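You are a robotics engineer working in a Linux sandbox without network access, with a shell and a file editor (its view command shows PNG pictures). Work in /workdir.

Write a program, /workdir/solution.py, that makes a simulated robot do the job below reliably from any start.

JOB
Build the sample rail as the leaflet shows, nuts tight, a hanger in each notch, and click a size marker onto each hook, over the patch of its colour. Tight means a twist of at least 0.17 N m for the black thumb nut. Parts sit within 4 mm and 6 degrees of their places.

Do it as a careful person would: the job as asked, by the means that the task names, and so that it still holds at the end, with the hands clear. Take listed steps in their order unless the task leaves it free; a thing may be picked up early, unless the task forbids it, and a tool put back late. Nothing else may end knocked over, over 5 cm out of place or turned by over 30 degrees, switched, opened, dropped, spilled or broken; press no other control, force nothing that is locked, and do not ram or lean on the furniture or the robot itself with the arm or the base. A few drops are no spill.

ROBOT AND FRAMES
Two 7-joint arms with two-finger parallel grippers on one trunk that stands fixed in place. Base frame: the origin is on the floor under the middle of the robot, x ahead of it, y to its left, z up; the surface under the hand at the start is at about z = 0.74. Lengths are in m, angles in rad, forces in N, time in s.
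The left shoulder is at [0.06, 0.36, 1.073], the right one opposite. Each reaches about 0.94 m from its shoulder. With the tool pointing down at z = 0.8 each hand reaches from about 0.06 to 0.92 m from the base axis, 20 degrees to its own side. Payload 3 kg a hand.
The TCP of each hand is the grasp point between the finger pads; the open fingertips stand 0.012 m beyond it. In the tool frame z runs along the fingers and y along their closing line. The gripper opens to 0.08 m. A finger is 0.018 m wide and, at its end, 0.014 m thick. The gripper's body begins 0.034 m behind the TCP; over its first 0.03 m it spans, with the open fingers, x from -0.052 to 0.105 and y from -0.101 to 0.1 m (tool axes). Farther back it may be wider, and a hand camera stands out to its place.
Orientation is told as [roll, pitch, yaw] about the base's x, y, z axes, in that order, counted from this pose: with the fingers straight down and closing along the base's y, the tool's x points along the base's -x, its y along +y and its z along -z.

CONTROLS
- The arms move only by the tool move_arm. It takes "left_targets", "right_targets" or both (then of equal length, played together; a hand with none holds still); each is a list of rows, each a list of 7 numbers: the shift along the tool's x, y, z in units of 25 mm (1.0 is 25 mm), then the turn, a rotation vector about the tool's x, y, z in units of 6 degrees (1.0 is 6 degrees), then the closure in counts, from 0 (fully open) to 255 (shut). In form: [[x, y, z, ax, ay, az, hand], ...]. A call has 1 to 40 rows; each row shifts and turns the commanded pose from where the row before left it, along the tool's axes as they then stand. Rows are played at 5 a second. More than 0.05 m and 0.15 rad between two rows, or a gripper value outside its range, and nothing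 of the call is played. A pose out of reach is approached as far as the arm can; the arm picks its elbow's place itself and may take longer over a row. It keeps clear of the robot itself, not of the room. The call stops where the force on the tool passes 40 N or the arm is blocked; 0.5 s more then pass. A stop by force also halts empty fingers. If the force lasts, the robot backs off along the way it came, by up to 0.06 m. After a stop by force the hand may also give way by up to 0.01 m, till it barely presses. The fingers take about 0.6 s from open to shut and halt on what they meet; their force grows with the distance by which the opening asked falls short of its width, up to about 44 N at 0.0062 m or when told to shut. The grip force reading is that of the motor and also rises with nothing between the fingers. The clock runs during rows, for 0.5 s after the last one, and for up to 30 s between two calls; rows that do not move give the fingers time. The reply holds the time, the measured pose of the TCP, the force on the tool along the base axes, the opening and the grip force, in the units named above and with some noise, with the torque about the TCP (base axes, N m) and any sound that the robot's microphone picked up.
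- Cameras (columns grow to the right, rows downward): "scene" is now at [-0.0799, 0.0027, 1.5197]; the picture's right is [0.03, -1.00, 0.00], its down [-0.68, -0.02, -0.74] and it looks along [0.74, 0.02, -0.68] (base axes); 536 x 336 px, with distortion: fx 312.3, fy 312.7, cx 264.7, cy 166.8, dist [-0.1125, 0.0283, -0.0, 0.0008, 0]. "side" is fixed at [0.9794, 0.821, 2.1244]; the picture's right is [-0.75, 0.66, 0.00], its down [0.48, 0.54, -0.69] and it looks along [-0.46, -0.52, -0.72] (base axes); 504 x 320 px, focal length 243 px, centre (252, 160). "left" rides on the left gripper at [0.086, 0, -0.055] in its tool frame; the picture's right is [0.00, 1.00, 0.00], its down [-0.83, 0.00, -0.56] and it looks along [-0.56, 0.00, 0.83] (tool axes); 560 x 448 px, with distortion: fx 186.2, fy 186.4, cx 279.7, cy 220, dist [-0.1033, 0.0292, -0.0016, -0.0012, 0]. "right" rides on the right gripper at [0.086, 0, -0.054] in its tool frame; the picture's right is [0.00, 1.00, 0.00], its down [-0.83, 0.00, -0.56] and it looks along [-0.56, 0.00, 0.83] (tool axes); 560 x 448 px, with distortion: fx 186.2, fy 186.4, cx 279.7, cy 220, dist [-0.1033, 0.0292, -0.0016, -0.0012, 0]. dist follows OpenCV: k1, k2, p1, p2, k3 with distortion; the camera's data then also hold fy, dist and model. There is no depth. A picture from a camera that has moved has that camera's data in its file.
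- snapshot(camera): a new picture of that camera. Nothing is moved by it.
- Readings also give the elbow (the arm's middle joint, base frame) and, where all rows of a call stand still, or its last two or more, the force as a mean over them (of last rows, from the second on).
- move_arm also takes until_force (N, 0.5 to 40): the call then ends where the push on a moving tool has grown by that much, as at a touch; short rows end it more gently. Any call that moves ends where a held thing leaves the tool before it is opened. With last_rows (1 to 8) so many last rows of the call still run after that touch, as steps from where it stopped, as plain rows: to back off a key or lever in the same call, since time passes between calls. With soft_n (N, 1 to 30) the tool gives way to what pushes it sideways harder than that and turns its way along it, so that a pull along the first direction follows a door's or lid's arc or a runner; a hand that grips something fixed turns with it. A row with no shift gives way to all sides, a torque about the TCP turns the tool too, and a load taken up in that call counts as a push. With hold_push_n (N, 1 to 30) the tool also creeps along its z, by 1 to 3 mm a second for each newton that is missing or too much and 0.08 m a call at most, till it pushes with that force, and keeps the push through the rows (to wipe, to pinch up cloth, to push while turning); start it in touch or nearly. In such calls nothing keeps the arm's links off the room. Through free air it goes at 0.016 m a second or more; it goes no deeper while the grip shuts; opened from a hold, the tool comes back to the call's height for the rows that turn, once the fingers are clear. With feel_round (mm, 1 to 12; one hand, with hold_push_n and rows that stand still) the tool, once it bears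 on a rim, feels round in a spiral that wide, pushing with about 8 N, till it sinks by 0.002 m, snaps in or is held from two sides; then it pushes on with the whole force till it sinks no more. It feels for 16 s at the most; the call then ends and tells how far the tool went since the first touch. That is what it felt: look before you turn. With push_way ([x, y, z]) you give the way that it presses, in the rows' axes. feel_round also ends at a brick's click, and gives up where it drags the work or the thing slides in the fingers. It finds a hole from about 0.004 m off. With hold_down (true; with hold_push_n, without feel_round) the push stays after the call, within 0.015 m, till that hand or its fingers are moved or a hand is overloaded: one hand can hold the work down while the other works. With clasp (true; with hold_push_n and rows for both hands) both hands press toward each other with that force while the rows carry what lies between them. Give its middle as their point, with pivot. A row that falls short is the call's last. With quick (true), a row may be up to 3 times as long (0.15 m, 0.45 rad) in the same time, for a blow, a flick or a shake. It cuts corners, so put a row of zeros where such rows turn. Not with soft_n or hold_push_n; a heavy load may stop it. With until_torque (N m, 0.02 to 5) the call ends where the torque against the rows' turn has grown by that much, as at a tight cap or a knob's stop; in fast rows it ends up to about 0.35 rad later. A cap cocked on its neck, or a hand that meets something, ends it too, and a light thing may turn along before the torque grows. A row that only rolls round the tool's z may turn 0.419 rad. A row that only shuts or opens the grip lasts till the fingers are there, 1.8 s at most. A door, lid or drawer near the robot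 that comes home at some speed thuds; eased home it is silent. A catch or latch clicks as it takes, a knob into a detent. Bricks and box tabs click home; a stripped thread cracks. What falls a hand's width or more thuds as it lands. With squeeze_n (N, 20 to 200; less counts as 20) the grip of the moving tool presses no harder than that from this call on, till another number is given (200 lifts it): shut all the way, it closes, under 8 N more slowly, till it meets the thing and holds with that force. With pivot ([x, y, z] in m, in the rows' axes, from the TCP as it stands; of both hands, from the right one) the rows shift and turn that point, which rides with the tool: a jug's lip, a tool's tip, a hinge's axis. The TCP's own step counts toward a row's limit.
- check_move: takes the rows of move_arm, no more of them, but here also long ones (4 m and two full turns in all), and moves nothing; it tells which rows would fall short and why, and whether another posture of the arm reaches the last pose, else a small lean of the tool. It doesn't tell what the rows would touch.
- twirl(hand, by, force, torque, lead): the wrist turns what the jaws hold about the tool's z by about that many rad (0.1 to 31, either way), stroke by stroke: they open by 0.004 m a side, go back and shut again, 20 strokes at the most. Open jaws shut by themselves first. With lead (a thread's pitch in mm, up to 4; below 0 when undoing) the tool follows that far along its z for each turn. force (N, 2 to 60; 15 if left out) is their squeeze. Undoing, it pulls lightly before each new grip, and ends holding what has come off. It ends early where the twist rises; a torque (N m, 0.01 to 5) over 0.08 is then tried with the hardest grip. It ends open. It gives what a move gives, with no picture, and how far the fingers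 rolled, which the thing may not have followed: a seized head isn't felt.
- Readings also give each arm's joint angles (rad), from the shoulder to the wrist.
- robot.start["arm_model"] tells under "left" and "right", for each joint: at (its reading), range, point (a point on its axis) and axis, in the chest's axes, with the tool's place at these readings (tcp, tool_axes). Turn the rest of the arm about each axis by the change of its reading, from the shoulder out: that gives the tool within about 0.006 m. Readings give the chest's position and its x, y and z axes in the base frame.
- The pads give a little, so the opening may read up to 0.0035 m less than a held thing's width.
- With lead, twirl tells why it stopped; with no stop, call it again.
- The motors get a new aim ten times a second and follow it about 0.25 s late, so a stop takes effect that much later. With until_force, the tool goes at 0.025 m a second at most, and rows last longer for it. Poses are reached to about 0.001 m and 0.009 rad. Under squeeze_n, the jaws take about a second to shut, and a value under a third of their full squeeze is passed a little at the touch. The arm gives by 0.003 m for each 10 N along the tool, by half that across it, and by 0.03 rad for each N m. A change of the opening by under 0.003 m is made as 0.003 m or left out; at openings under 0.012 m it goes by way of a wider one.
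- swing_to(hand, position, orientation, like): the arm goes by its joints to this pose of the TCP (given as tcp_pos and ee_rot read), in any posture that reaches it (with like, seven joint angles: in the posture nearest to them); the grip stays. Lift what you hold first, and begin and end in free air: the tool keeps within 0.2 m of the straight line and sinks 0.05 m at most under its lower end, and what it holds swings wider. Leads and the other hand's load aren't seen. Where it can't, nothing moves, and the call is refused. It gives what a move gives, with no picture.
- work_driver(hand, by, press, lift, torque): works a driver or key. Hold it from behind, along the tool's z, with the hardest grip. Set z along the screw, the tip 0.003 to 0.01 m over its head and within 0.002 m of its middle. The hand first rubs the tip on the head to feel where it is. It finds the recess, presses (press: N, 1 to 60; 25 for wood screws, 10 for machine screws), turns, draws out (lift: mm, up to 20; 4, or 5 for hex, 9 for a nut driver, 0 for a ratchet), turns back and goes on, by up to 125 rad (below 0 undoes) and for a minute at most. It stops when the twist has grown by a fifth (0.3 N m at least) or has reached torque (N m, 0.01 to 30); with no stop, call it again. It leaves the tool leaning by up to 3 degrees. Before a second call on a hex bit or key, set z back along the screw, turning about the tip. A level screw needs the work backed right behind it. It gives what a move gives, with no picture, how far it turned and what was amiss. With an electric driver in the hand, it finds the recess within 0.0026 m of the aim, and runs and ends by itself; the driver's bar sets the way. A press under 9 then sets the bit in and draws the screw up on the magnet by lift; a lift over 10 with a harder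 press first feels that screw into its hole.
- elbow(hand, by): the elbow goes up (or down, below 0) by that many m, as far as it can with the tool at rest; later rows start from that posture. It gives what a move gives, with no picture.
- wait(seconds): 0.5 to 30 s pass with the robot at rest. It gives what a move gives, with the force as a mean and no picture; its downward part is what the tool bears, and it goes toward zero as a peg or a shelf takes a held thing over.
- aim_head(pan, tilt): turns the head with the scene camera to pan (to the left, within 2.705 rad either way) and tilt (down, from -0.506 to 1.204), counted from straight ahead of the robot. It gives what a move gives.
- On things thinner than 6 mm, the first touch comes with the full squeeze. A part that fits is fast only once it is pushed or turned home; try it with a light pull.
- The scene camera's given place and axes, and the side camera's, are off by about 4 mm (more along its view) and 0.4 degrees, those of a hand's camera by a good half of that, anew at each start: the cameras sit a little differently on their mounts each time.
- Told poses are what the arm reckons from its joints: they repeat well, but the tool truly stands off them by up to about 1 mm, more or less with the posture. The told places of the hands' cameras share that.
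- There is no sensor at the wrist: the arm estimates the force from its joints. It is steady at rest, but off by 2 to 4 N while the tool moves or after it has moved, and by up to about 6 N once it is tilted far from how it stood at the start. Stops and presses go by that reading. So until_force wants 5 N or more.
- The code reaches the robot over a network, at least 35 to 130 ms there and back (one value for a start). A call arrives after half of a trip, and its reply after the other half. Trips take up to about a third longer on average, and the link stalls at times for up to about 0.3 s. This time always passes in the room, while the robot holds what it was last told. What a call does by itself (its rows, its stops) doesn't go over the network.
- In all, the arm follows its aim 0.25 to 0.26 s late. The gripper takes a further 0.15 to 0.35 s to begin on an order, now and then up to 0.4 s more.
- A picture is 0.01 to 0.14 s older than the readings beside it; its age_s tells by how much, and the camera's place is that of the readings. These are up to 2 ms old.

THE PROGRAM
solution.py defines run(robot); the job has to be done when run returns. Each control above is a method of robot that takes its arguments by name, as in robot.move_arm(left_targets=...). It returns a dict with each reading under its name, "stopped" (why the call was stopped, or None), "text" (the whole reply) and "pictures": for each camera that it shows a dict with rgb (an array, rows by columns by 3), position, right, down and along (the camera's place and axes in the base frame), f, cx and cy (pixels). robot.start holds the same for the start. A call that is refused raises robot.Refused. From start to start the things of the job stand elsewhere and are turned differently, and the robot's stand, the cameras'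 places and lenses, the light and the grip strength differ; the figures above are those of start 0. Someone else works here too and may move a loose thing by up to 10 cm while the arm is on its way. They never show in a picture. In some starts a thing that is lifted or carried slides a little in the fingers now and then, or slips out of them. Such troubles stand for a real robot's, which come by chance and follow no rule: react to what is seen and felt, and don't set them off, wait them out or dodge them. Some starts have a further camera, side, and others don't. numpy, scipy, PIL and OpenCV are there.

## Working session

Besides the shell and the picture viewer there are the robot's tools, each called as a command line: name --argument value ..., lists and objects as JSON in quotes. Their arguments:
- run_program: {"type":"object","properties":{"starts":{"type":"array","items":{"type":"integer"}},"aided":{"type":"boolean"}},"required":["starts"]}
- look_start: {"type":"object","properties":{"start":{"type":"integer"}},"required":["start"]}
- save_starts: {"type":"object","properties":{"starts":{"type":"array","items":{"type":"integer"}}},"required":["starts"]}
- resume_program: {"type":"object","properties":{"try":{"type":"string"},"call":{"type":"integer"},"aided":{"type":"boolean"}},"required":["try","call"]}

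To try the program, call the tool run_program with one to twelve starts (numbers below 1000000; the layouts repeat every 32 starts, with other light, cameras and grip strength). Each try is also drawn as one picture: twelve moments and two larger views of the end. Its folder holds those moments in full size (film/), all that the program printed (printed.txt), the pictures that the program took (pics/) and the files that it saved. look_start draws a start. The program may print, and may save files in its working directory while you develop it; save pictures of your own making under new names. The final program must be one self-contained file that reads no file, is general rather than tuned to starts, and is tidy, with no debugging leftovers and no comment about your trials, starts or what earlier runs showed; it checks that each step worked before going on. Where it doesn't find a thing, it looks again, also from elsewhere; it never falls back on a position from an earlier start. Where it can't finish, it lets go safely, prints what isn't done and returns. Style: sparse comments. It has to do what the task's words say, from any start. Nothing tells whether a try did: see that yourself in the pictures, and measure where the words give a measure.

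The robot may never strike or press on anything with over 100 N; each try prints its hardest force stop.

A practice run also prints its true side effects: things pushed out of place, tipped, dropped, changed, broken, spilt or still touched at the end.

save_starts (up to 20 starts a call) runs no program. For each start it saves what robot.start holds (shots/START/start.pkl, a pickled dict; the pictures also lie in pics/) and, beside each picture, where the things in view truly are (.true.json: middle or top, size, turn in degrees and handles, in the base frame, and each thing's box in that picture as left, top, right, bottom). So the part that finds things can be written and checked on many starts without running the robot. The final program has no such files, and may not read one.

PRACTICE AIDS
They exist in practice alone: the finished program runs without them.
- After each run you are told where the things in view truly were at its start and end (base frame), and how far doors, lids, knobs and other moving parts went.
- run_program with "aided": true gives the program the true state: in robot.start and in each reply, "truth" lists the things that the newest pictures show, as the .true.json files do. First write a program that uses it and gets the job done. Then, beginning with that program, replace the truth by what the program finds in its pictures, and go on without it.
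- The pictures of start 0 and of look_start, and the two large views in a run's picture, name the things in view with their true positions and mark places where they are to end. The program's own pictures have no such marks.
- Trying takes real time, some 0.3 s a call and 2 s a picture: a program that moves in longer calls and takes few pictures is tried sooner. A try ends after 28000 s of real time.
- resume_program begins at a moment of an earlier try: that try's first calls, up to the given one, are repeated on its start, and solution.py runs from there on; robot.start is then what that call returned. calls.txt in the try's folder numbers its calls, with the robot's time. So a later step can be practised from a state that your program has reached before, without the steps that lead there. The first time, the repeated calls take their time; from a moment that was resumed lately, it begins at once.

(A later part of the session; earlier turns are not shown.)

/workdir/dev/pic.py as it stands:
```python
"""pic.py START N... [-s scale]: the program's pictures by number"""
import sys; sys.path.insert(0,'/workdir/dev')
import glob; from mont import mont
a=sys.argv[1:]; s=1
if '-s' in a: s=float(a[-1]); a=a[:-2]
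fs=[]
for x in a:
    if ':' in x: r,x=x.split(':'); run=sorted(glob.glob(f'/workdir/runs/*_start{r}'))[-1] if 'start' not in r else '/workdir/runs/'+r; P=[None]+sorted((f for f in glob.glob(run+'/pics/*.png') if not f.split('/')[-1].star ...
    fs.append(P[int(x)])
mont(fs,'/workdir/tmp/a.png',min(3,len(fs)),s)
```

```bash
cd /workdir; for f in runs/0[2-5]*/log.txt; do sed -n '1,/== post/p' $f | grep -q "== foot" && sed -n '1,/== post/p' $f | grep -B3 "passed its limit" | grep "plan\|grasp\|limit" | sed 's/.*plan [0-9.]* \[\(([^)]*)\).*/\1/; s/.*grasp gap[0-9.]* [0-9.]* //; s/.*in row \([0-9]*\).*limit at \([0-9]*\) N.*/row\1 \2N;/' | tr '\n' ' ' | sed "s|^|${f:5:12} |; s/$/\n/"; done; grep -l "== foot" runs/0[2-5]*/log.txt | wc -l; sed -n 1,200p src/60_foot.py; python dev/pic.py 051_start416:6 7 31 32 -s 0.8
```

```text
051_start416 (1, 0, 38) l[639, 158, 768] lean[0, 0] spin-33 row14 40N; (1, 0, -46) l[453, -32, 768] lean[0, 0] spin-1 row18 50N; 
96


# ---------------------------------------------------------------- walking the foot into reach

HEEL = FOOT.half[0]
SWEEPS = [(end, way * 6 * MM * drive, way * 3.5 * DEG * (not drive)) for end in (-1, 1) for drive in (0, 1) for way in (-1, 1)]


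def walked(place, spin, end, drive, angle):
    """The foot's middle and direction (complex numbers) once one end has pushed it or swung it about the other."""
    turned = spin * np.exp(1j * angle)
    return place + drive * spin + end * HEEL * (turned - spin), turned


class Floorplan:
    """Where the foot may go, and how well each place suits the building."""

    def __init__(self, scene, arms):
        self.front, self.grid = scene.front, Grid((0.3, -0.8), (1.3, 0.8), 3 * MM)
        self.left, self.right = (arm.chain.shoulder[:2] @ [1, 1j] for arm in arms)
        points = np.concatenate([apply(pose, shape.points) for shape, pose in scene.others(scene.the('foot'))])
        self.low_room, self.high_room = (self.room(points[chosen]) for chosen in (points[:, 2] < 0.795, points[:, 2] > 0.795))
        palms = [t.centre + np.outer(np.linspace(-0.1, 0.1, 30), np.cross(Z, t.pose[:3, 0]))
                 for t in scene.loose('hanger') + scene.loose('rail')]
        self.pick_room = self.room(np.concatenate(palms or [np.zeros((1, 3))]))
        rim = FOOT.points[FOOT.points[:, 2] < 1 * MM][:, :2] @ [1, 1j]
        self.rim = np.r_[rim[::8], FOOT.corners[FOOT.corners[:, 2] == 0][:, :2] @ [1, 1j]]

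    def cells(self, places):
        return tuple(np.clip(((part - low) / self.grid.cell + 0.5).astype(int), 0, size - 1)
                     for part, low, size in zip((places.real, places.imag), self.grid.low, self.grid.shape))

    def room(self, points):
        free = np.ones(self.grid.shape, bool)
        free[self.cells(points[:, :2] @ [1, 1j])] = False
        return np.float32(ndimage.distance_transform_edt(free) * self.grid.cell)

    def margin(self, place, spin):
        return np.min([self.low_room[self.cells(place + spin * point)] for point in self.rim], axis=0)

    def flaws(self, place, spin):
        """The foot is to stand across the table, with every notch in reach of both arms and room to thread hangers;
        best with the patches at the back, so that this room lies over the table."""
        leftward = spin * np.sign(spin.imag)
        near, far = place + leftward * NOTCHES[-1], place - leftward * NOTCHES[-1]
        sockets = [place + end * leftward * SOCKET_X for end in (1, -1)]
        stretch = [np.abs(near - self.right) - 0.025, np.abs(far - 0.035j * spin - self.left), np.abs(sockets[0] - self.right) - 0.045]
        crowding = [2 * (self.front + HEEL * np.abs(spin.real) + FOOT.half[1] * np.abs(spin.imag) - place.real),
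                    *(0.06 - self.pick_room[self.cells(socket)] for socket in sockets),
                    *(0.05 - self.high_room[self.cells(near - 1j * spin * d)] for d in (-0.12, 0.1, 0.17, 0.24)),
                    0.4 * (self.front + 0.13 - place.real)]
        return ((np.maximum(np.subtract(stretch, 0.77), 0) / (18 * MM)) ** 2).sum(0) \
            + ((np.maximum(crowding, 0) / (12 * MM)) ** 2).sum(0) + (np.angle(leftward / 1j) / (12 * DEG)) ** 2 \
            + 14 * (spin.imag < 0)

    def allowed(self, place, spin, end):
        """How far along each row of poses a hand can take the foot by this end."""
        socket, heel = place + end * SOCKET_X * spin, place - end * HEEL * spin
        margin = self.margin(place, spin)
        free = ((np.minimum(np.abs(socket - self.left), np.abs(socket - self.right)) < 0.81)
                & (margin >= np.minimum(margin[:, :1], 9 * MM)) & (self.high_room[self.cells(socket)] > 0.06)
                & (place.real > self.front + 0.05) & (heel.real - FOOT.half[1] * np.abs(spin.imag) > self.front + 8 * MM))
        palms = [np.min([self.high_room[self.cells(socket + way * spin * d)] for d in (-0.085, -0.045, 0.045, 0.085)], axis=0) > 0.035
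                 for way in (1, 1j)]
        return np.any([np.cumprod(free & palm, axis=1) for palm in palms], axis=0)

    def plan(self, pose):
        """The moves (end, drive, angle) to the place that is best for its number of moves, and that place's flaws."""
        place, spin = np.array([pose[:2, 3] @ [1, 1j]]), np.array([pose[:2, 0] @ [1, 1j]])
        paths, seen, counts = [[]], np.zeros(0, complex), np.arange(27)
        best = (self.flaws(place, spin)[0], [])
        for depth in range(1, 17):
            if depth >= best[0] + len(best[1]) or not paths:
                break
            found = []
            for k, (end, drive, angle) in enumerate(SWEEPS):
                p, s = walked(place[:, None], spin[:, None], end, drive * counts, angle * counts)
                parent, count = np.nonzero(self.allowed(p, s, end))
                found.append((p[parent, count], s[parent, count], parent, count, np.full(len(count), k)))
            p, s, parent, count, sweep = (np.concatenate(part) for part in zip(*found))
            flaws = self.flaws(p, s)
            order = np.argsort(flaws)
            keys = (np.round(p / (10 * MM)) + 1000 * np.round(np.angle(s) / (5 * DEG)))[order]
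            first = np.sort(np.unique(keys, return_index=True)[1])
            first = first[~np.isin(keys[first], seen) | (first == 0)][:2500]
            seen, kept = np.r_[seen, keys[first]], order[first]
            place, spin = p[kept], s[kept]
            paths = [paths[parent[i]] + [np.multiply(SWEEPS[sweep[i]], (1, count[i], count[i]))] for i in kept]
            if paths and flaws[kept[0]] + depth < best[0] + len(best[1]):
                best = (flaws[kept[0]], paths[0])
        return best[1], best[0]


def foot_way(pose, end, drive, angle):
    """The foot's poses along a move."""
    shares = np.linspace(0, 1, 2 + int(abs(drive) / (15 * MM) + abs(angle) / (3 * DEG)))
    return [pose @ shift(x=share * drive - end * HEEL) @ turn(Z, share * angle) @ shift(x=end * HEEL) for share in shares]
```

View /workdir/tmp/a.png

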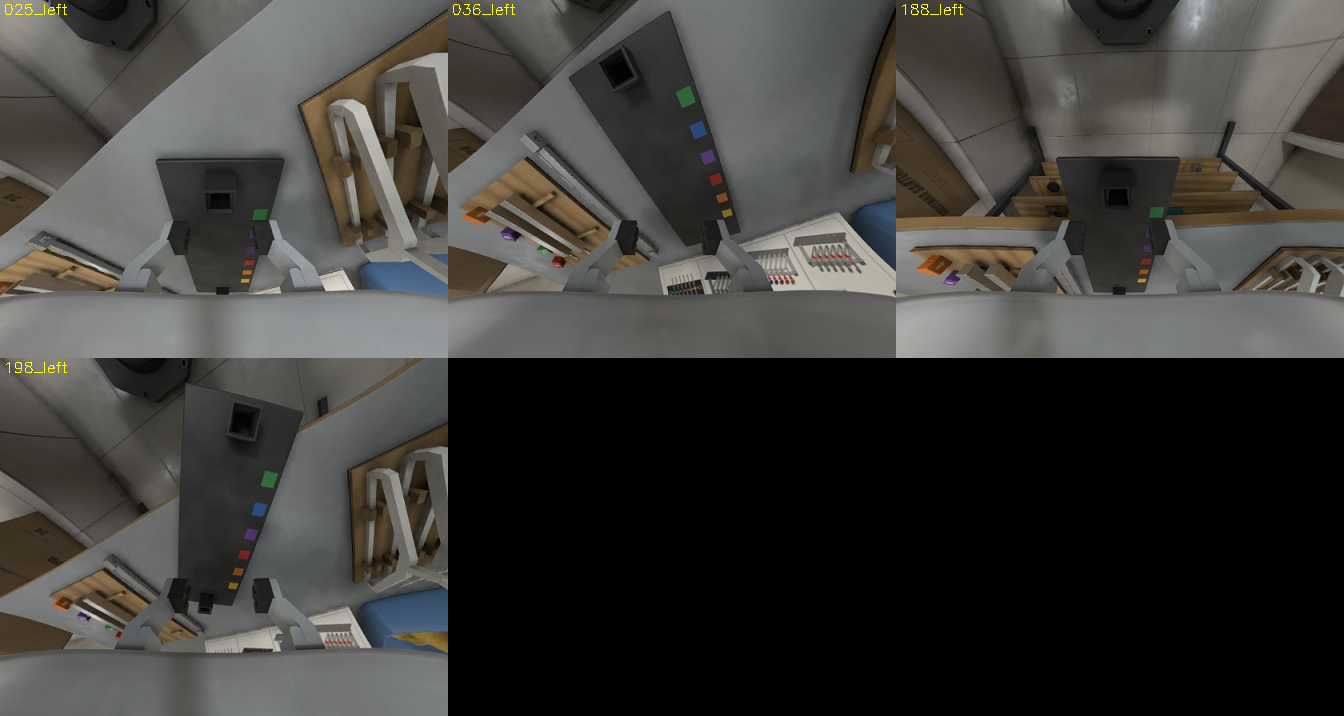

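```bash
cd /workdir; for r in 038_start416 051_start608; do echo $r; sed -n '1,/== post/p' runs/$r/log.txt | grep "plan\|!!\|grasp\|refine\|limit" | cut -c1-120 | head -7; done; sed -n 20,26p runs/051_start416/calls.txt;  sed -n 20,26p runs/051_start608/calls.txt; sed -n '/    def play/,/    def settle/p' src/30_arms.py
```

```text
038_start416
55#16p5  plan 16.6 [(1, 0, 38), (1, 138, 0), (1, 0, -52), (1, -60, 0), (1, 0, -7), (-1, 0, -4)]
62#19p6   refine 1 s0.74  foot [764.3, 78.8, 759.5] y147.5 t0.0
67#22p6   grasp gap26.9 38.7 l[639, 159, 768] lean[0, 0] spin-33
78#28p7  plan 18.1 [(1, 138, 0), (1, 0, -52), (1, -66, 0), (1, 0, -7), (-1, 0, -4)]
86#33p8   refine 1 s0.78  foot [735.5, -28.5, 759.5] y-172.8 t0.0
91#36p8   grasp gap26.9 39.2 l[589, -48, 768] lean[0, 0] spin-83
101#42p9  plan 15.4 [(1, 0, -49), (1, 54, 0), (1, 0, -7), (1, -126, 0), (1, 0, -7), (-1, 0, -4)]
051_start608
57#16p5  plan 16.1 [(1, -12, 0), (1, 0, 38), (1, 144, 0), (1, 0, -49), (1, -60, 0), (1, 0, -10), (-1, 0, -4)]
67#19p6   refine 1 s0.78  foot [762, 79, 760] err[0.1, -0.8, 0.5] y147.7 t0.0 /y147 t0
72#22p6   grasp gap27.1 29.2 r[636, 159, 768] lean[0, 0] spin58
79#28p7  plan 16.2 [(1, 0, 38), (1, 144, 0), (1, 0, -46), (1, -54, 0), (1, 0, -14), (-1, 0, -4)]
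91#32p8   refine 1 s0.72  foot [774, 74, 760] err[1.6, -0.1, 0.5] y147.9 t0.0 /y148 t0
96#35p8   grasp gap27.1 29.4 l[648, 152, 768] lean[0, 0] spin-32
107#41p9  plan 15.9 [(1, 144, 0), (1, 0, -52), (1, -66, 0), (1, 0, -10), (-1, 0, -4)]
20 66.1 s move_arm
21 68.1 s move_arm
22 69.7 s move_arm
23 73.0 s move_arm
24 74.5 s move_arm
25 77.2 s move_arm
26 78.4 s move_arm
20 68.1 s move_arm
21 70.1 s move_arm
22 71.7 s move_arm
23 73.0 s move_arm
24 74.5 s move_arm
25 75.8 s move_arm
26 77.0 s move_arm
    def play(self, poses, **options):
        """Sends the tool through these poses, one a row. Returns why it was stopped, if it was."""
        steps = [inv(a) @ b for a, b in zip([self.aim, *poses], poses)]
        closure = round(255 * (1 - self.opening / OPEN))
        rows = [[*map(float, s[:3, 3] / 0.025), *map(float, rotvec(s) / (6 * DEG)), closure] for s in steps]
        self.aim = poses[-1]
        for k in range(0, len(rows), 40):
            reply = self.body.call('move_arm', **{f'{self.side}_targets': rows[k:k + 40]}, **options)
            if reply['stopped'] or 'out of reach' in reply['text']:
                self.aim = self.pose
                return reply['stopped'] or 'out of reach'
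        return None

    def move(self, *goals, step=48 * MM, swing=0.145, rest=0, **options):
        poses = []
        for start, goal in zip([self.aim, *goals], goals):
            sinks = start[2, 3] - goal[2, 3] > 0.3 * distance(start, goal)
            poses += poses[-1:] + self.way(start, goal, min(step, 25 * MM) if sinks else step, swing)
        return self.play(poses + poses[-1:] * rest, **options)

    def settle(self, goal, within=0.4 * MM):
```

```bash
cd /workdir && ls && wc -l src/*.py
```

```text
cases
dev
pics
runs
shots
solution.py
src
start0
tests
tmp
   263 src/10_geometry.py
   159 src/20_views.py
   220 src/25_finding.py
   189 src/30_arms.py
   321 src/40_scene.py
   511 src/50_handling.py
    97 src/60_foot.py
   524 src/70_job.py
  2284 total
```

```bash
cd /workdir && cat dev/build.py && python dev/build.py && wc solution.py && grep -n "#" solution.py | head -100
```

```text
"""build.py [test.py]: solution.py from src/*.py (+ dev helpers and a test); without a test the #dev lines are stripped"""
import sys,glob
src=''.join(open(f).read() for f in sorted(glob.glob('/workdir/src/*.py')))
if len(sys.argv)>1: src+='\n\n'+open('/workdir/dev/helpers.py').read()+''.join('\n\n'+open(f).read() for f in sys.argv[1:])
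else: src=''.join(l for l in src.splitlines(True) if not l.rstrip().endswith('#dev'))
compile(src,'solution.py','exec'); open('/workdir/solution.py','w').write(src); print(len(src.splitlines()),'lines')
2278 lines
  2278  14900 120649 solution.py
49:# ---------------------------------------------------------------- poses (4 x 4 matrices)
115:# ---------------------------------------------------------------- shapes of the parts (given in mm)
266:# ---------------------------------------------------------------- pictures
269:# log(red / green) and log(blue / green)
423:# ---------------------------------------------------------------- finding things
641:# ---------------------------------------------------------------- arms
830:# ---------------------------------------------------------------- the scene
964:        for name, shape in (('post', POST), ('rail', RAIL), ('post', POST)):  # a post may lie across the rail
1151:# ---------------------------------------------------------------- handling
1509:            # The camera sees a hook edge-on, but the pads close in as its thin top slides down between them.
1660:# ---------------------------------------------------------------- walking the foot into reach
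1757:# ---------------------------------------------------------------- the job
```

```bash
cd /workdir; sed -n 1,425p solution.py
```

```text
"""Builds the sample rail: foot, posts, notched rail, thumb nuts, hangers and size markers."""
import collections
import contextlib
import copy
import heapq
import itertools

import cv2
import numpy as np
from scipy import fft, ndimage, signal
from scipy.optimize import linear_sum_assignment
from scipy.spatial import ConvexHull
from scipy.spatial.transform import Rotation

MM = 0.001
DEG = np.pi / 180
X, Y, Z = np.eye(3)
TOOL_DOWN = np.diag([-1.0, 1.0, -1.0])
TABLE = 0.74


class Trouble(Exception):
    """A step did not work."""


class Missing(Trouble):
    def __init__(self, thing):
        super().__init__(f'the {thing.name} is not where it should be')
        self.thing = thing


class Cramped(Trouble):
    def __init__(self, thing):
        super().__init__(f'no grip on the {thing.name} will do')
        self.thing = thing


@contextlib.contextmanager
def imagined(subject, **state):
    """Lets plans be tried as if an arm or a thing were in another state."""
    real = {name: getattr(subject, name) for name in state}
    vars(subject).update(state)
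    try:
        yield
    finally:
        vars(subject).update(real)


# ---------------------------------------------------------------- poses (4 x 4 matrices)

def rot(vector):
    return cv2.Rodrigues(np.asarray(vector, float))[0]


def rotvec(matrix):
    return Rotation.from_matrix(matrix[:3, :3]).as_rotvec()


def frame(place=(0, 0, 0), axes=np.eye(3)):
    pose = np.eye(4)
    pose[:3, :3], pose[:3, 3] = axes, place
    return pose


def shift(x=0.0, y=0.0, z=0.0):
    return frame((x, y, z))


def turn(axis, angle):
    return frame(axes=rot(np.asarray(axis) * angle))


def flat(x, y, z, yaw):
    return frame((x, y, z), rot(Z * yaw))


def inv(pose):
    return frame(-pose[:3, :3].T @ pose[:3, 3], pose[:3, :3].T)


def apply(pose, points):
    return np.asarray(points) @ pose[:3, :3].T + pose[:3, 3]


def unit(vectors):
    vectors = np.asarray(vectors, float)
    return vectors / np.maximum(np.linalg.norm(vectors, axis=-1, keepdims=True), 1e-12)


def wrap(angle, period=2 * np.pi):
    return (angle + period / 2) % period - period / 2


def heading(vector):
    return np.arctan2(vector[1], vector[0])


def angle_between(a, b):
    return np.arccos(np.clip(unit(a) @ unit(b), -1, 1))


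def aligning(a, b):
    """The least rotation that takes direction a to b."""
    return rot(unit(np.cross(a, b)) * angle_between(a, b))


def distance(a, b):
    return np.linalg.norm(a[:3, 3] - b[:3, 3])


def tool_pose(place, yaw=0.0, pitch=0.0):
    return frame(place, rot(Z * yaw) @ rot(Y * pitch) @ TOOL_DOWN)


# ---------------------------------------------------------------- shapes of the parts (given in mm)

def box(xs, ys, zs):
    return np.array(list(itertools.product(xs, ys, zs)), float)


def ring(radius, z, x=0.0, sides=12):
    a = np.linspace(0, 2 * np.pi, sides + 1)
    return np.c_[x + radius * np.cos(a), radius * np.sin(a), np.full(sides + 1, z)]


def drum(radius, bottom, top, x=0.0):
    return np.r_[ring(radius, bottom, x), ring(radius, top, x)]


def slab(outline, thickness):
    return np.array([(x, y, z) for x, z in outline for y in (-thickness / 2, thickness / 2)], float)


def square(x, y, z, half_x, half_y):
    return [(x + i * half_x, y + j * half_y, z) for i, j in ((-1, -1), (1, -1), (1, 1), (-1, 1), (-1, -1))]


class Shape:
    """A union of convex solids and of lines drawn on them, with sample points along all edges."""

    def __init__(self, solids, lines=(), step=2.0):
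        hulls = [ConvexHull(np.asarray(s, float) * MM) for s in solids]
        self.planes = [np.unique(h.equations.round(7), axis=0) for h in hulls]
        self.solids = [h.points[h.vertices] for h in hulls]
        self.corners = np.concatenate(self.solids or [np.zeros((1, 3))])
        self.middle, self.half = (self.corners.min(0) + self.corners.max(0)) / 2, np.ptp(self.corners, axis=0) / 2
        self.radius = np.linalg.norm(self.half)
        self.step = step * MM
        rows = []
        for k, hull in enumerate(hulls):
            for i, neighbours in enumerate(hull.neighbors):
                for j in neighbours[neighbours > i]:
                    normals = hull.equations[[i, j], :3]
                    if normals[0] @ normals[1] < 0.99:
                        ends = hull.points[np.intersect1d(hull.simplices[i], hull.simplices[j])]
                        edge = self._samples(*ends, normals)
                        for other in self.planes[:k] + self.planes[k + 1:]:
                            edge = edge[(edge[:, :3] @ other[:, :3].T + other[:, 3]).max(1) > 0.05 * MM]
                        rows.append(edge)
        for line in lines:
            line = np.asarray(line, float) * MM
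            rows += [self._samples(a, b, np.zeros((2, 3))) for a, b in zip(line, line[1:])]
        rows = np.concatenate(rows)
        self.points, self.tangents, self.normals = rows[:, :3], rows[:, 3:6], rows[:, 6:].reshape(-1, 2, 3)
        self.sharp = (self.normals[:, 0] * self.normals[:, 1]).sum(1) < 0.6

    def _samples(self, a, b, normals):
        n = max(1, round(np.linalg.norm(b - a) / self.step))
        points = a + np.outer((np.arange(n) + 0.5) / n, b - a)
        return np.c_[points, np.tile(np.r_[(b - a) / n, normals.ravel()], (n, 1))]

    def details(self):
        """A bar without the long edges of its body, which any straight line would match."""
        length, rest = self.half.argmax(), copy.copy(self)
        body = self.solids[0][:, length]
        keep = (np.abs(unit(self.tangents)[:, length]) < 0.95) | (np.abs(self.points[:, length] - body.mean()) > np.ptp(body) / 2)
        rest.points, rest.tangents, rest.normals, rest.sharp = (a[keep] for a in (self.points, self.tangents, self.normals, self.sharp))
        return rest

    def gap(self, points):
        """A lower bound of each point's distance from the shape, below 0 inside."""
        return np.min([(points @ p[:, :3].T + p[:, 3]).max(-1) for p in self.planes], axis=0)

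    def least_gap(self, points, enough):
        near = (np.abs(points - self.middle) < self.half + enough).all(1)
        return self.gap(points[near]).min(initial=enough) if near.any() else enough

    def hides(self, points, eye, margin):
        """Which of the points the shape, grown by margin, hides from the eye."""
        hidden = np.zeros(len(points), bool)
        if np.linalg.norm(np.cross(unit(points - eye), self.middle - eye), axis=1).min(initial=9) > self.radius + margin:
            return hidden
        for p in self.planes:
            near = points @ p[:, :3].T + p[:, 3] - margin
            rate = (eye - points) @ p[:, :3].T + 1e-12
            enter = np.where(rate < 0, -near / rate, 0).max(1)
            leave = np.where(rate > 0, -near / rate, 1).min(1)
            hidden |= enter < leave
        return hidden


SOCKET_X, SOCKET_TOP, PLATE_TOP = 148 * MM, 39 * MM, 10 * MM
POST_LENGTH, STUD_LENGTH, EYE_HEIGHT, NOTCH_FLOOR = 160 * MM, 26 * MM, 14 * MM, 14 * MM
NUT_HEIGHT, BOARD_TOP, RIB_TOP = 12 * MM, 8 * MM, 16 * MM
HANGER_DROP, HANGER_PITCH = 116 * MM, 36 * MM
NOTCHES = (np.arange(6) - 2.5) * 40 * MM
PATCHES = np.array([(x, -46 * MM, PLATE_TOP) for x in NOTCHES])

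FOOT = Shape([box((-172, 172), (-60, 60), (0, 10))]
             + [box((x - 13.5, x + 13.5), (-13.5, 13.5), (10, 39)) for x in (-148, 148)],
             [square(x / MM, -46, 10, 9.5, 8.5) for x in NOTCHES], step=3)
POST = Shape([box((-9, 9), (-9, 9), (0, 160)), drum(2.5, 160, 186)])
RAIL = Shape([box((-137, 137), (-4.2, 4.2), (0, 14))]
             + [box((x - 11, x + 11), (-9, 9), (0, 14)) for x in (-148, 148)]
             + [slab([(x - 15, 14), (x + 15, 14), (x + 10, 18), (x - 10, 18)], 8) for x in range(-120, 121, 40)],
             [ring(4.2, z, x) for x in (-148, 148) for z in (0, 14)])
NUT = Shape([drum(12.2, -3, 6), drum(6.7, -6, -3)], [ring(3, 6), ring(4, -6)])
MARKER = Shape([box((-14, 14), (-8, 8), (-10, 10))], step=1.5)
HANGER = Shape([slab(outline, 7) for outline in (
    [(-116, -116), (116, -116), (117, -109), (-117, -109)],
    [(-19, -61), (19, -61), (19, -49.5), (-19, -49.5)],
    [(-10, -49.5), (4, -49.5), (-8, -26), (-17, -26)],
    [(-17, -26), (-8, -26), (-5.5, 0), (-13.5, 0)],
    [(-13.5, 0), (13.5, 0), (12, 6), (-12, 6)],
    [(5.5, 0), (13.5, 0), (14, -12), (8, -14)],
    *([(s * 19, -61), (s * 19, -49.5), (s * 117, -85), (s * 112, -95)] for s in (-1, 1)),
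    *([(s * 117, -85), (s * 120, -94), (s * 117, -109), (s * 112, -109), (s * 112, -95)] for s in (-1, 1)))]
    + [slab([(-8, 6), (8, 6), (6, 13), (-6, 13)], 3)])
HANGER_CORE = np.concatenate([np.linspace((a, 0, b), (c, 0, d), n) for a, b, c, d, n in (
    (-114, -112, 114, -112, 13), (-114, -92, -19, -56, 7), (114, -92, 19, -56, 7), (-2, -52, -12, -26, 3),
    (-11, -14, -9, 2, 2), (0, 4, 10, -8, 2))]) * MM
BOARD = Shape([box((-165, 165), (-105, 105), (0, 8))]
              + [box((x - 4, x + 4), (y, 95), (8, 16)) for x, y in ((-100, -42), (0, -42), (100, 61))], step=4)
RACK = Shape([box((-125, 125), (-111, 111), (0, 8))], step=6)
PEGS = Shape([box((x - 6, x + 6), (-100, 100), (8, 26)) for x in (-60, 60)], step=6)
LEAFLET = Shape([box((0, 3), (-211, 211), (0, 300))], step=8)
CLUTTER = Shape([box((-20, 200), (215, 700), (0, 100))], step=10)
EDGE = Shape([], [[(0, -400, 0), (0, 400, 0)]], step=6)
PADS = Shape([], [[(9.9, s * 42.6, 7.8), (9.9, s * 48.5, 7.8), (9.9, s * 48.5, -5.7), (-8.1, s * 48.5, -5.7),
                   (-8.1, s * 40.6, -5.7)] for s in (-1, 1)], step=1)
FINGER = Shape([box((-10, 10), (0, 13.5), (-7, 11.5)),
                np.r_[box((-10, 10), (8, 14), (-7,)), box((-11, 11), (10, 27), (-25, -34))]])
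PALM = Shape([box((-23, 23), (-102, 102), (-120, -34)), box((-52, -23), (-17, 17), (-85, -44)),
              drum(45, -260, -120)], step=5)
CAMERA = Shape([slab([(89, -48), (108, -70), (92, -86), (72, -62)], 28),
                slab([(80, -64), (80, -80), (23, -104), (23, -90)], 14)], step=4)
FOREARM = Shape([drum(52, -55, 130)[:, [0, 2, 1]], np.r_[box((-48, 48), (55, 125), (0,)), drum(60, 200, 390)]], step=15)


def gripper(pose, gap):
    """The gripper's pieces with their poses; the camera comes last."""
    return [(FINGER, pose @ shift(y=gap / 2)), (FINGER, pose @ turn(Z, np.pi) @ shift(y=gap / 2)),
            (PALM, pose), (CAMERA, pose)]


def resting(shape, attitude, level):
    """The shape's pose with its middle over the origin and its underside `level` above the table."""
    pose = attitude @ frame(-shape.middle)
    return shift(z=TABLE + level - apply(pose, shape.corners)[:, 2].min()) @ pose


def turned_about(point, rotation, pose):
    return frame(point, rotation) @ frame(-point) @ pose


# ---------------------------------------------------------------- pictures

COLOURS = ('yellow', 'orange', 'red', 'purple', 'blue', 'green')
# log(red / green) and log(blue / green)
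TINTS = dict(yellow=(0.19, -1.08), orange=(0.52, -0.72), red=(1.0, -0.1), purple=(0.32, 0.55), blue=(-0.47, 0.47),
             green=(-0.63, -0.5), wood=(0.19, -0.32), grey=(0.0, 0.0))
FATTENING = 0.4


class View:
    """A picture with its camera. `blocks` lists (shape, pose) of what rides in front of the lens."""

    def __init__(self, picture, mount=np.eye(4), blocks=()):
        u, _, v = np.linalg.svd(np.array([picture['right'], picture['down'], picture['along']], float).T)
        self.told = frame(picture['position'], u @ v)
        self.pose = self.told @ mount
        self.focal = np.array([picture['f'], picture.get('fy', picture['f'])], float)
        self.centre = np.array([picture['cx'], picture['cy']]) - 0.5
        self.lens = np.array(picture.get('dist', np.zeros(5)), float)
        self.rgb = np.asarray(picture['rgb'], np.float32)
        self.size = np.array(self.rgb.shape[1::-1])
        self.blocks = list(blocks)
        smooth, level = (cv2.GaussianBlur(self.rgb, (0, 0), blur) for blur in (0.6, 4))
        self.slopes = [cv2.Scharr(smooth, cv2.CV_32F, *d) / (32 * (level + 20)) for d in ((1, 0), (0, 1))]
        self.grain = max(3 * np.median(np.linalg.norm(self.slopes[0], axis=2)), 0.02)
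        tint = np.log((smooth[..., ::2] + 8) / (smooth[..., 1:2] + 8))
        tint -= np.median(tint[np.linalg.norm(tint, axis=2) < 0.2], axis=0)
        self.tints = np.linalg.norm(tint[:, :, None] - np.float32(list(TINTS.values())), axis=3).argmin(2)

    @property
    def eye(self):
        return self.pose[:3, 3]

    def pixels(self, points, pose=None):
        q = apply(inv(self.pose if pose is None else pose), points)
        x, y = np.moveaxis(np.clip(q[..., :2] / np.maximum(q[..., 2:], 1e-4), -3, 3), -1, 0)
        k1, k2, p1, p2, k3 = self.lens
        r = x * x + y * y
        radial = 1 + r * (k1 + r * (k2 + r * k3))
        return np.stack([x * radial + 2 * p1 * x * y + p2 * (r + 2 * x * x),
                         y * radial + p1 * (r + 2 * y * y) + 2 * p2 * x * y], -1) * self.focal + self.centre

    def sees(self, points, others=()):
        uv = self.pixels(points)
        seen = (uv > 3).all(1) & (uv < self.size - 4).all(1) & (apply(inv(self.pose), points)[:, 2] > 0.01)
        for shape, pose in [*self.blocks, *others]:
            back = inv(pose)
            seen[seen] = ~shape.hides(apply(back, points[seen]), apply(back, self.eye), 0.7 * MM)
        return seen

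    def read(self, image, uv):
        uv = uv.astype(np.float32)
        return cv2.remap(image, uv[..., 0], uv[..., 1], cv2.INTER_LINEAR, borderMode=cv2.BORDER_REPLICATE)

    def colours(self, points):
        return self.read(self.rgb, self.pixels(points))

    def mask(self, tint):
        return np.float32(self.tints == list(TINTS).index(tint))

    def shows(self, tint, points):
        """The share of these points that appear in a tint."""
        return self.read(self.mask(tint), self.pixels(np.reshape(points, (1, -1, 3)))).mean()

    def covered(self, pieces):
        image = np.zeros(self.rgb.shape[:2], np.uint8)
        for shape, pose in pieces:
            for solid in shape.solids:
                uv = self.pixels(apply(pose, (solid[:, None] + solid).reshape(-1, 3) / 2))
                cv2.fillConvexPoly(image, cv2.convexHull(uv.astype(np.int32)), 1)
        return cv2.dilate(image, np.ones((5, 5))) > 0

    def white_bars(self):
        shade = cv2.GaussianBlur(self.rgb.min(2), (0, 0), 0.7)
        shade /= np.median(shade)
        return np.clip(cv2.morphologyEx(shade, cv2.MORPH_TOPHAT, np.ones((13, 13))) / 0.25, 0, 1) * np.clip((shade - 0.8) / 0.4, 0, 1)

    def edges(self, uv, normals, reach):
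        """Offsets and strengths (0 to 1) of the clearest edges along each normal."""
        offsets = np.arange(-reach - 1, reach + 1.1, 0.5)
        line = uv[:, None] + offsets[None, :, None] * normals[:, None]
        gx, gy = (self.read(s, line) for s in self.slopes)
        nx, ny = normals[:, 0, None, None], normals[:, 1, None, None]
        rise = np.linalg.norm(gx * nx + gy * ny, axis=2)
        clear = np.maximum(rise - np.linalg.norm(gy * nx - gx * ny, axis=2), 0)[:, 2:-2]
        before, here, after = rise[:, :-4], rise[:, 2:-2], rise[:, 4:]
        peak = (here >= rise[:, 1:-3]) & (here > rise[:, 3:-1]) & (here > (before + after) / 2)
        exact = offsets[2:-2] + np.clip((after - before) / (2 * (2 * here - before - after) + 1e-9), -0.6, 0.6)
        strength = peak * clear ** 2 / (clear ** 2 + 2 * self.grain ** 2)
        best = np.argsort(-strength, axis=1)[:, :8]
        return np.take_along_axis(exact, best, 1), np.take_along_axis(strength, best, 1)


def outline(shape, pose, view, others=()):
    """The shape's edge points in a view, their normals in the picture, their weights, which way is out
    (0 for an inner edge), and which are not hidden."""
    eye = apply(inv(pose), view.eye)
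    facing = (shape.normals * unit(eye - shape.points)[:, None]).sum(2) >= 0
    rim = facing[:, 0] != facing[:, 1]
    keep = rim | (facing.all(1) & shape.sharp)
    keep[keep] = ~shape.hides(shape.points[keep], eye, -0.05 * MM)
    keep[keep] = view.sees(apply(pose, shape.points[keep]))
    points = shape.points[keep]
    step, out = (view.pixels(apply(pose, points + way / 2)) - view.pixels(apply(pose, points - way / 2))
                 for way in (shape.tangents[keep], shape.normals[keep].sum(1) * MM))
    normals, weights = unit(step) @ [[0, 1], [-1, 0]], np.minimum(np.linalg.norm(step, axis=1) / 3, 1.5)
    return points, normals, weights, rim[keep] * np.sign((out * normals).sum(1)), view.sees(apply(pose, points), others)


def fit(shape, start, views, shifts, turns, axes=None, others=(), tries=120, doubt=0.3):
    """The pose near `start` whose edges match the views best, and the share of its edges that match.

    shifts (mm) and turns (degrees) tell how far off `start` may be, along and about `axes`
    (by default the base axes, at the shape's middle). A seventh unknown is how much a picture fattens the shape.
    Edges that the others hide count against the match with the weight `doubt`.
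    """
    axes = frame(apply(start, shape.middle)) if axes is None else axes
    spread = np.r_[np.broadcast_to(shifts, 3) * MM, np.broadcast_to(turns, 3) * DEG, 0]
    random = np.random.default_rng(0)
    state, score = np.zeros(7), 0.0

    def posed(d):
        return axes @ frame(d[:3] * spread[:3], rot(d[3:6] * spread[3:6])) @ inv(axes) @ start

    for scatter, count in ((1.0, tries), (0.25, tries // 4), (0.0, 1), (0.0, 1)):
        poses = [posed(state + 0.01 * d) for d in np.r_[np.zeros((1, 7)), np.eye(6, 7)]]
        found, total = [], 5
        for view in views:
            *parts, free = outline(shape, poses[0], view, others)
            total += parts[2] @ np.where(free, 1, doubt)
            stride = 1 + free.sum() // 400 if scatter else 1
            points, normals, weights, out = (part[free][::stride] for part in parts)
            if len(points):
                uv = np.array([view.pixels(apply(p, points)) for p in poses])
                rates = ((uv[1:] - uv[0]) * normals).sum(2).T / 0.01
                reach = int(np.clip(2.5 * scatter * np.percentile(np.linalg.norm(rates, axis=1), 90), 4, 50))
                found.append((np.c_[rates, FATTENING * out], weights * stride, *view.edges(uv[0], normals, reach)))
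        if not found:
            return start, 0.0
        rates, weights, offsets, strengths = (np.concatenate(a).astype(np.float32) for a in zip(*found))
        steps = random.uniform(-1.7, 1.7, (count, 7)) * scatter * (spread > 0)
        steps[0] = 0
        widest = np.clip(0.3 * scatter * np.median(np.linalg.norm(rates, axis=1)), 1.0, 5.0)
        outer = (rates[:, :, None] * rates[:, None, :]).reshape(-1, 49)
        for blur in np.geomspace(widest, 0.7, 9):
            miss = offsets - (steps.astype(np.float32) @ rates.T)[:, :, None]
            match = strengths * np.exp(miss * miss * np.float32(-0.5 / blur ** 2))
            share = match * (weights / (match.sum(2) + 0.15))[:, :, None] * np.float32(0.25 / blur ** 2)
            normal = (share.sum(2) @ outer).reshape(-1, 7, 7) + np.eye(7)
            steps = np.linalg.solve(normal, ((share * offsets).sum(2) @ rates - state)[:, :, None])[:, :, 0]
        miss = offsets - (steps @ rates.T)[:, :, None]
        scores = (strengths * np.exp(-0.5 * miss ** 2)).max(2) @ weights / total
        best = np.argmax(scores - 0.005 * ((state + steps) ** 2).sum(1))
        state, score = np.r_[(state + steps[best])[:6], 0], scores[best]
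    return posed(state), score


# ---------------------------------------------------------------- finding things

def camera_mount(picture, lens):
```

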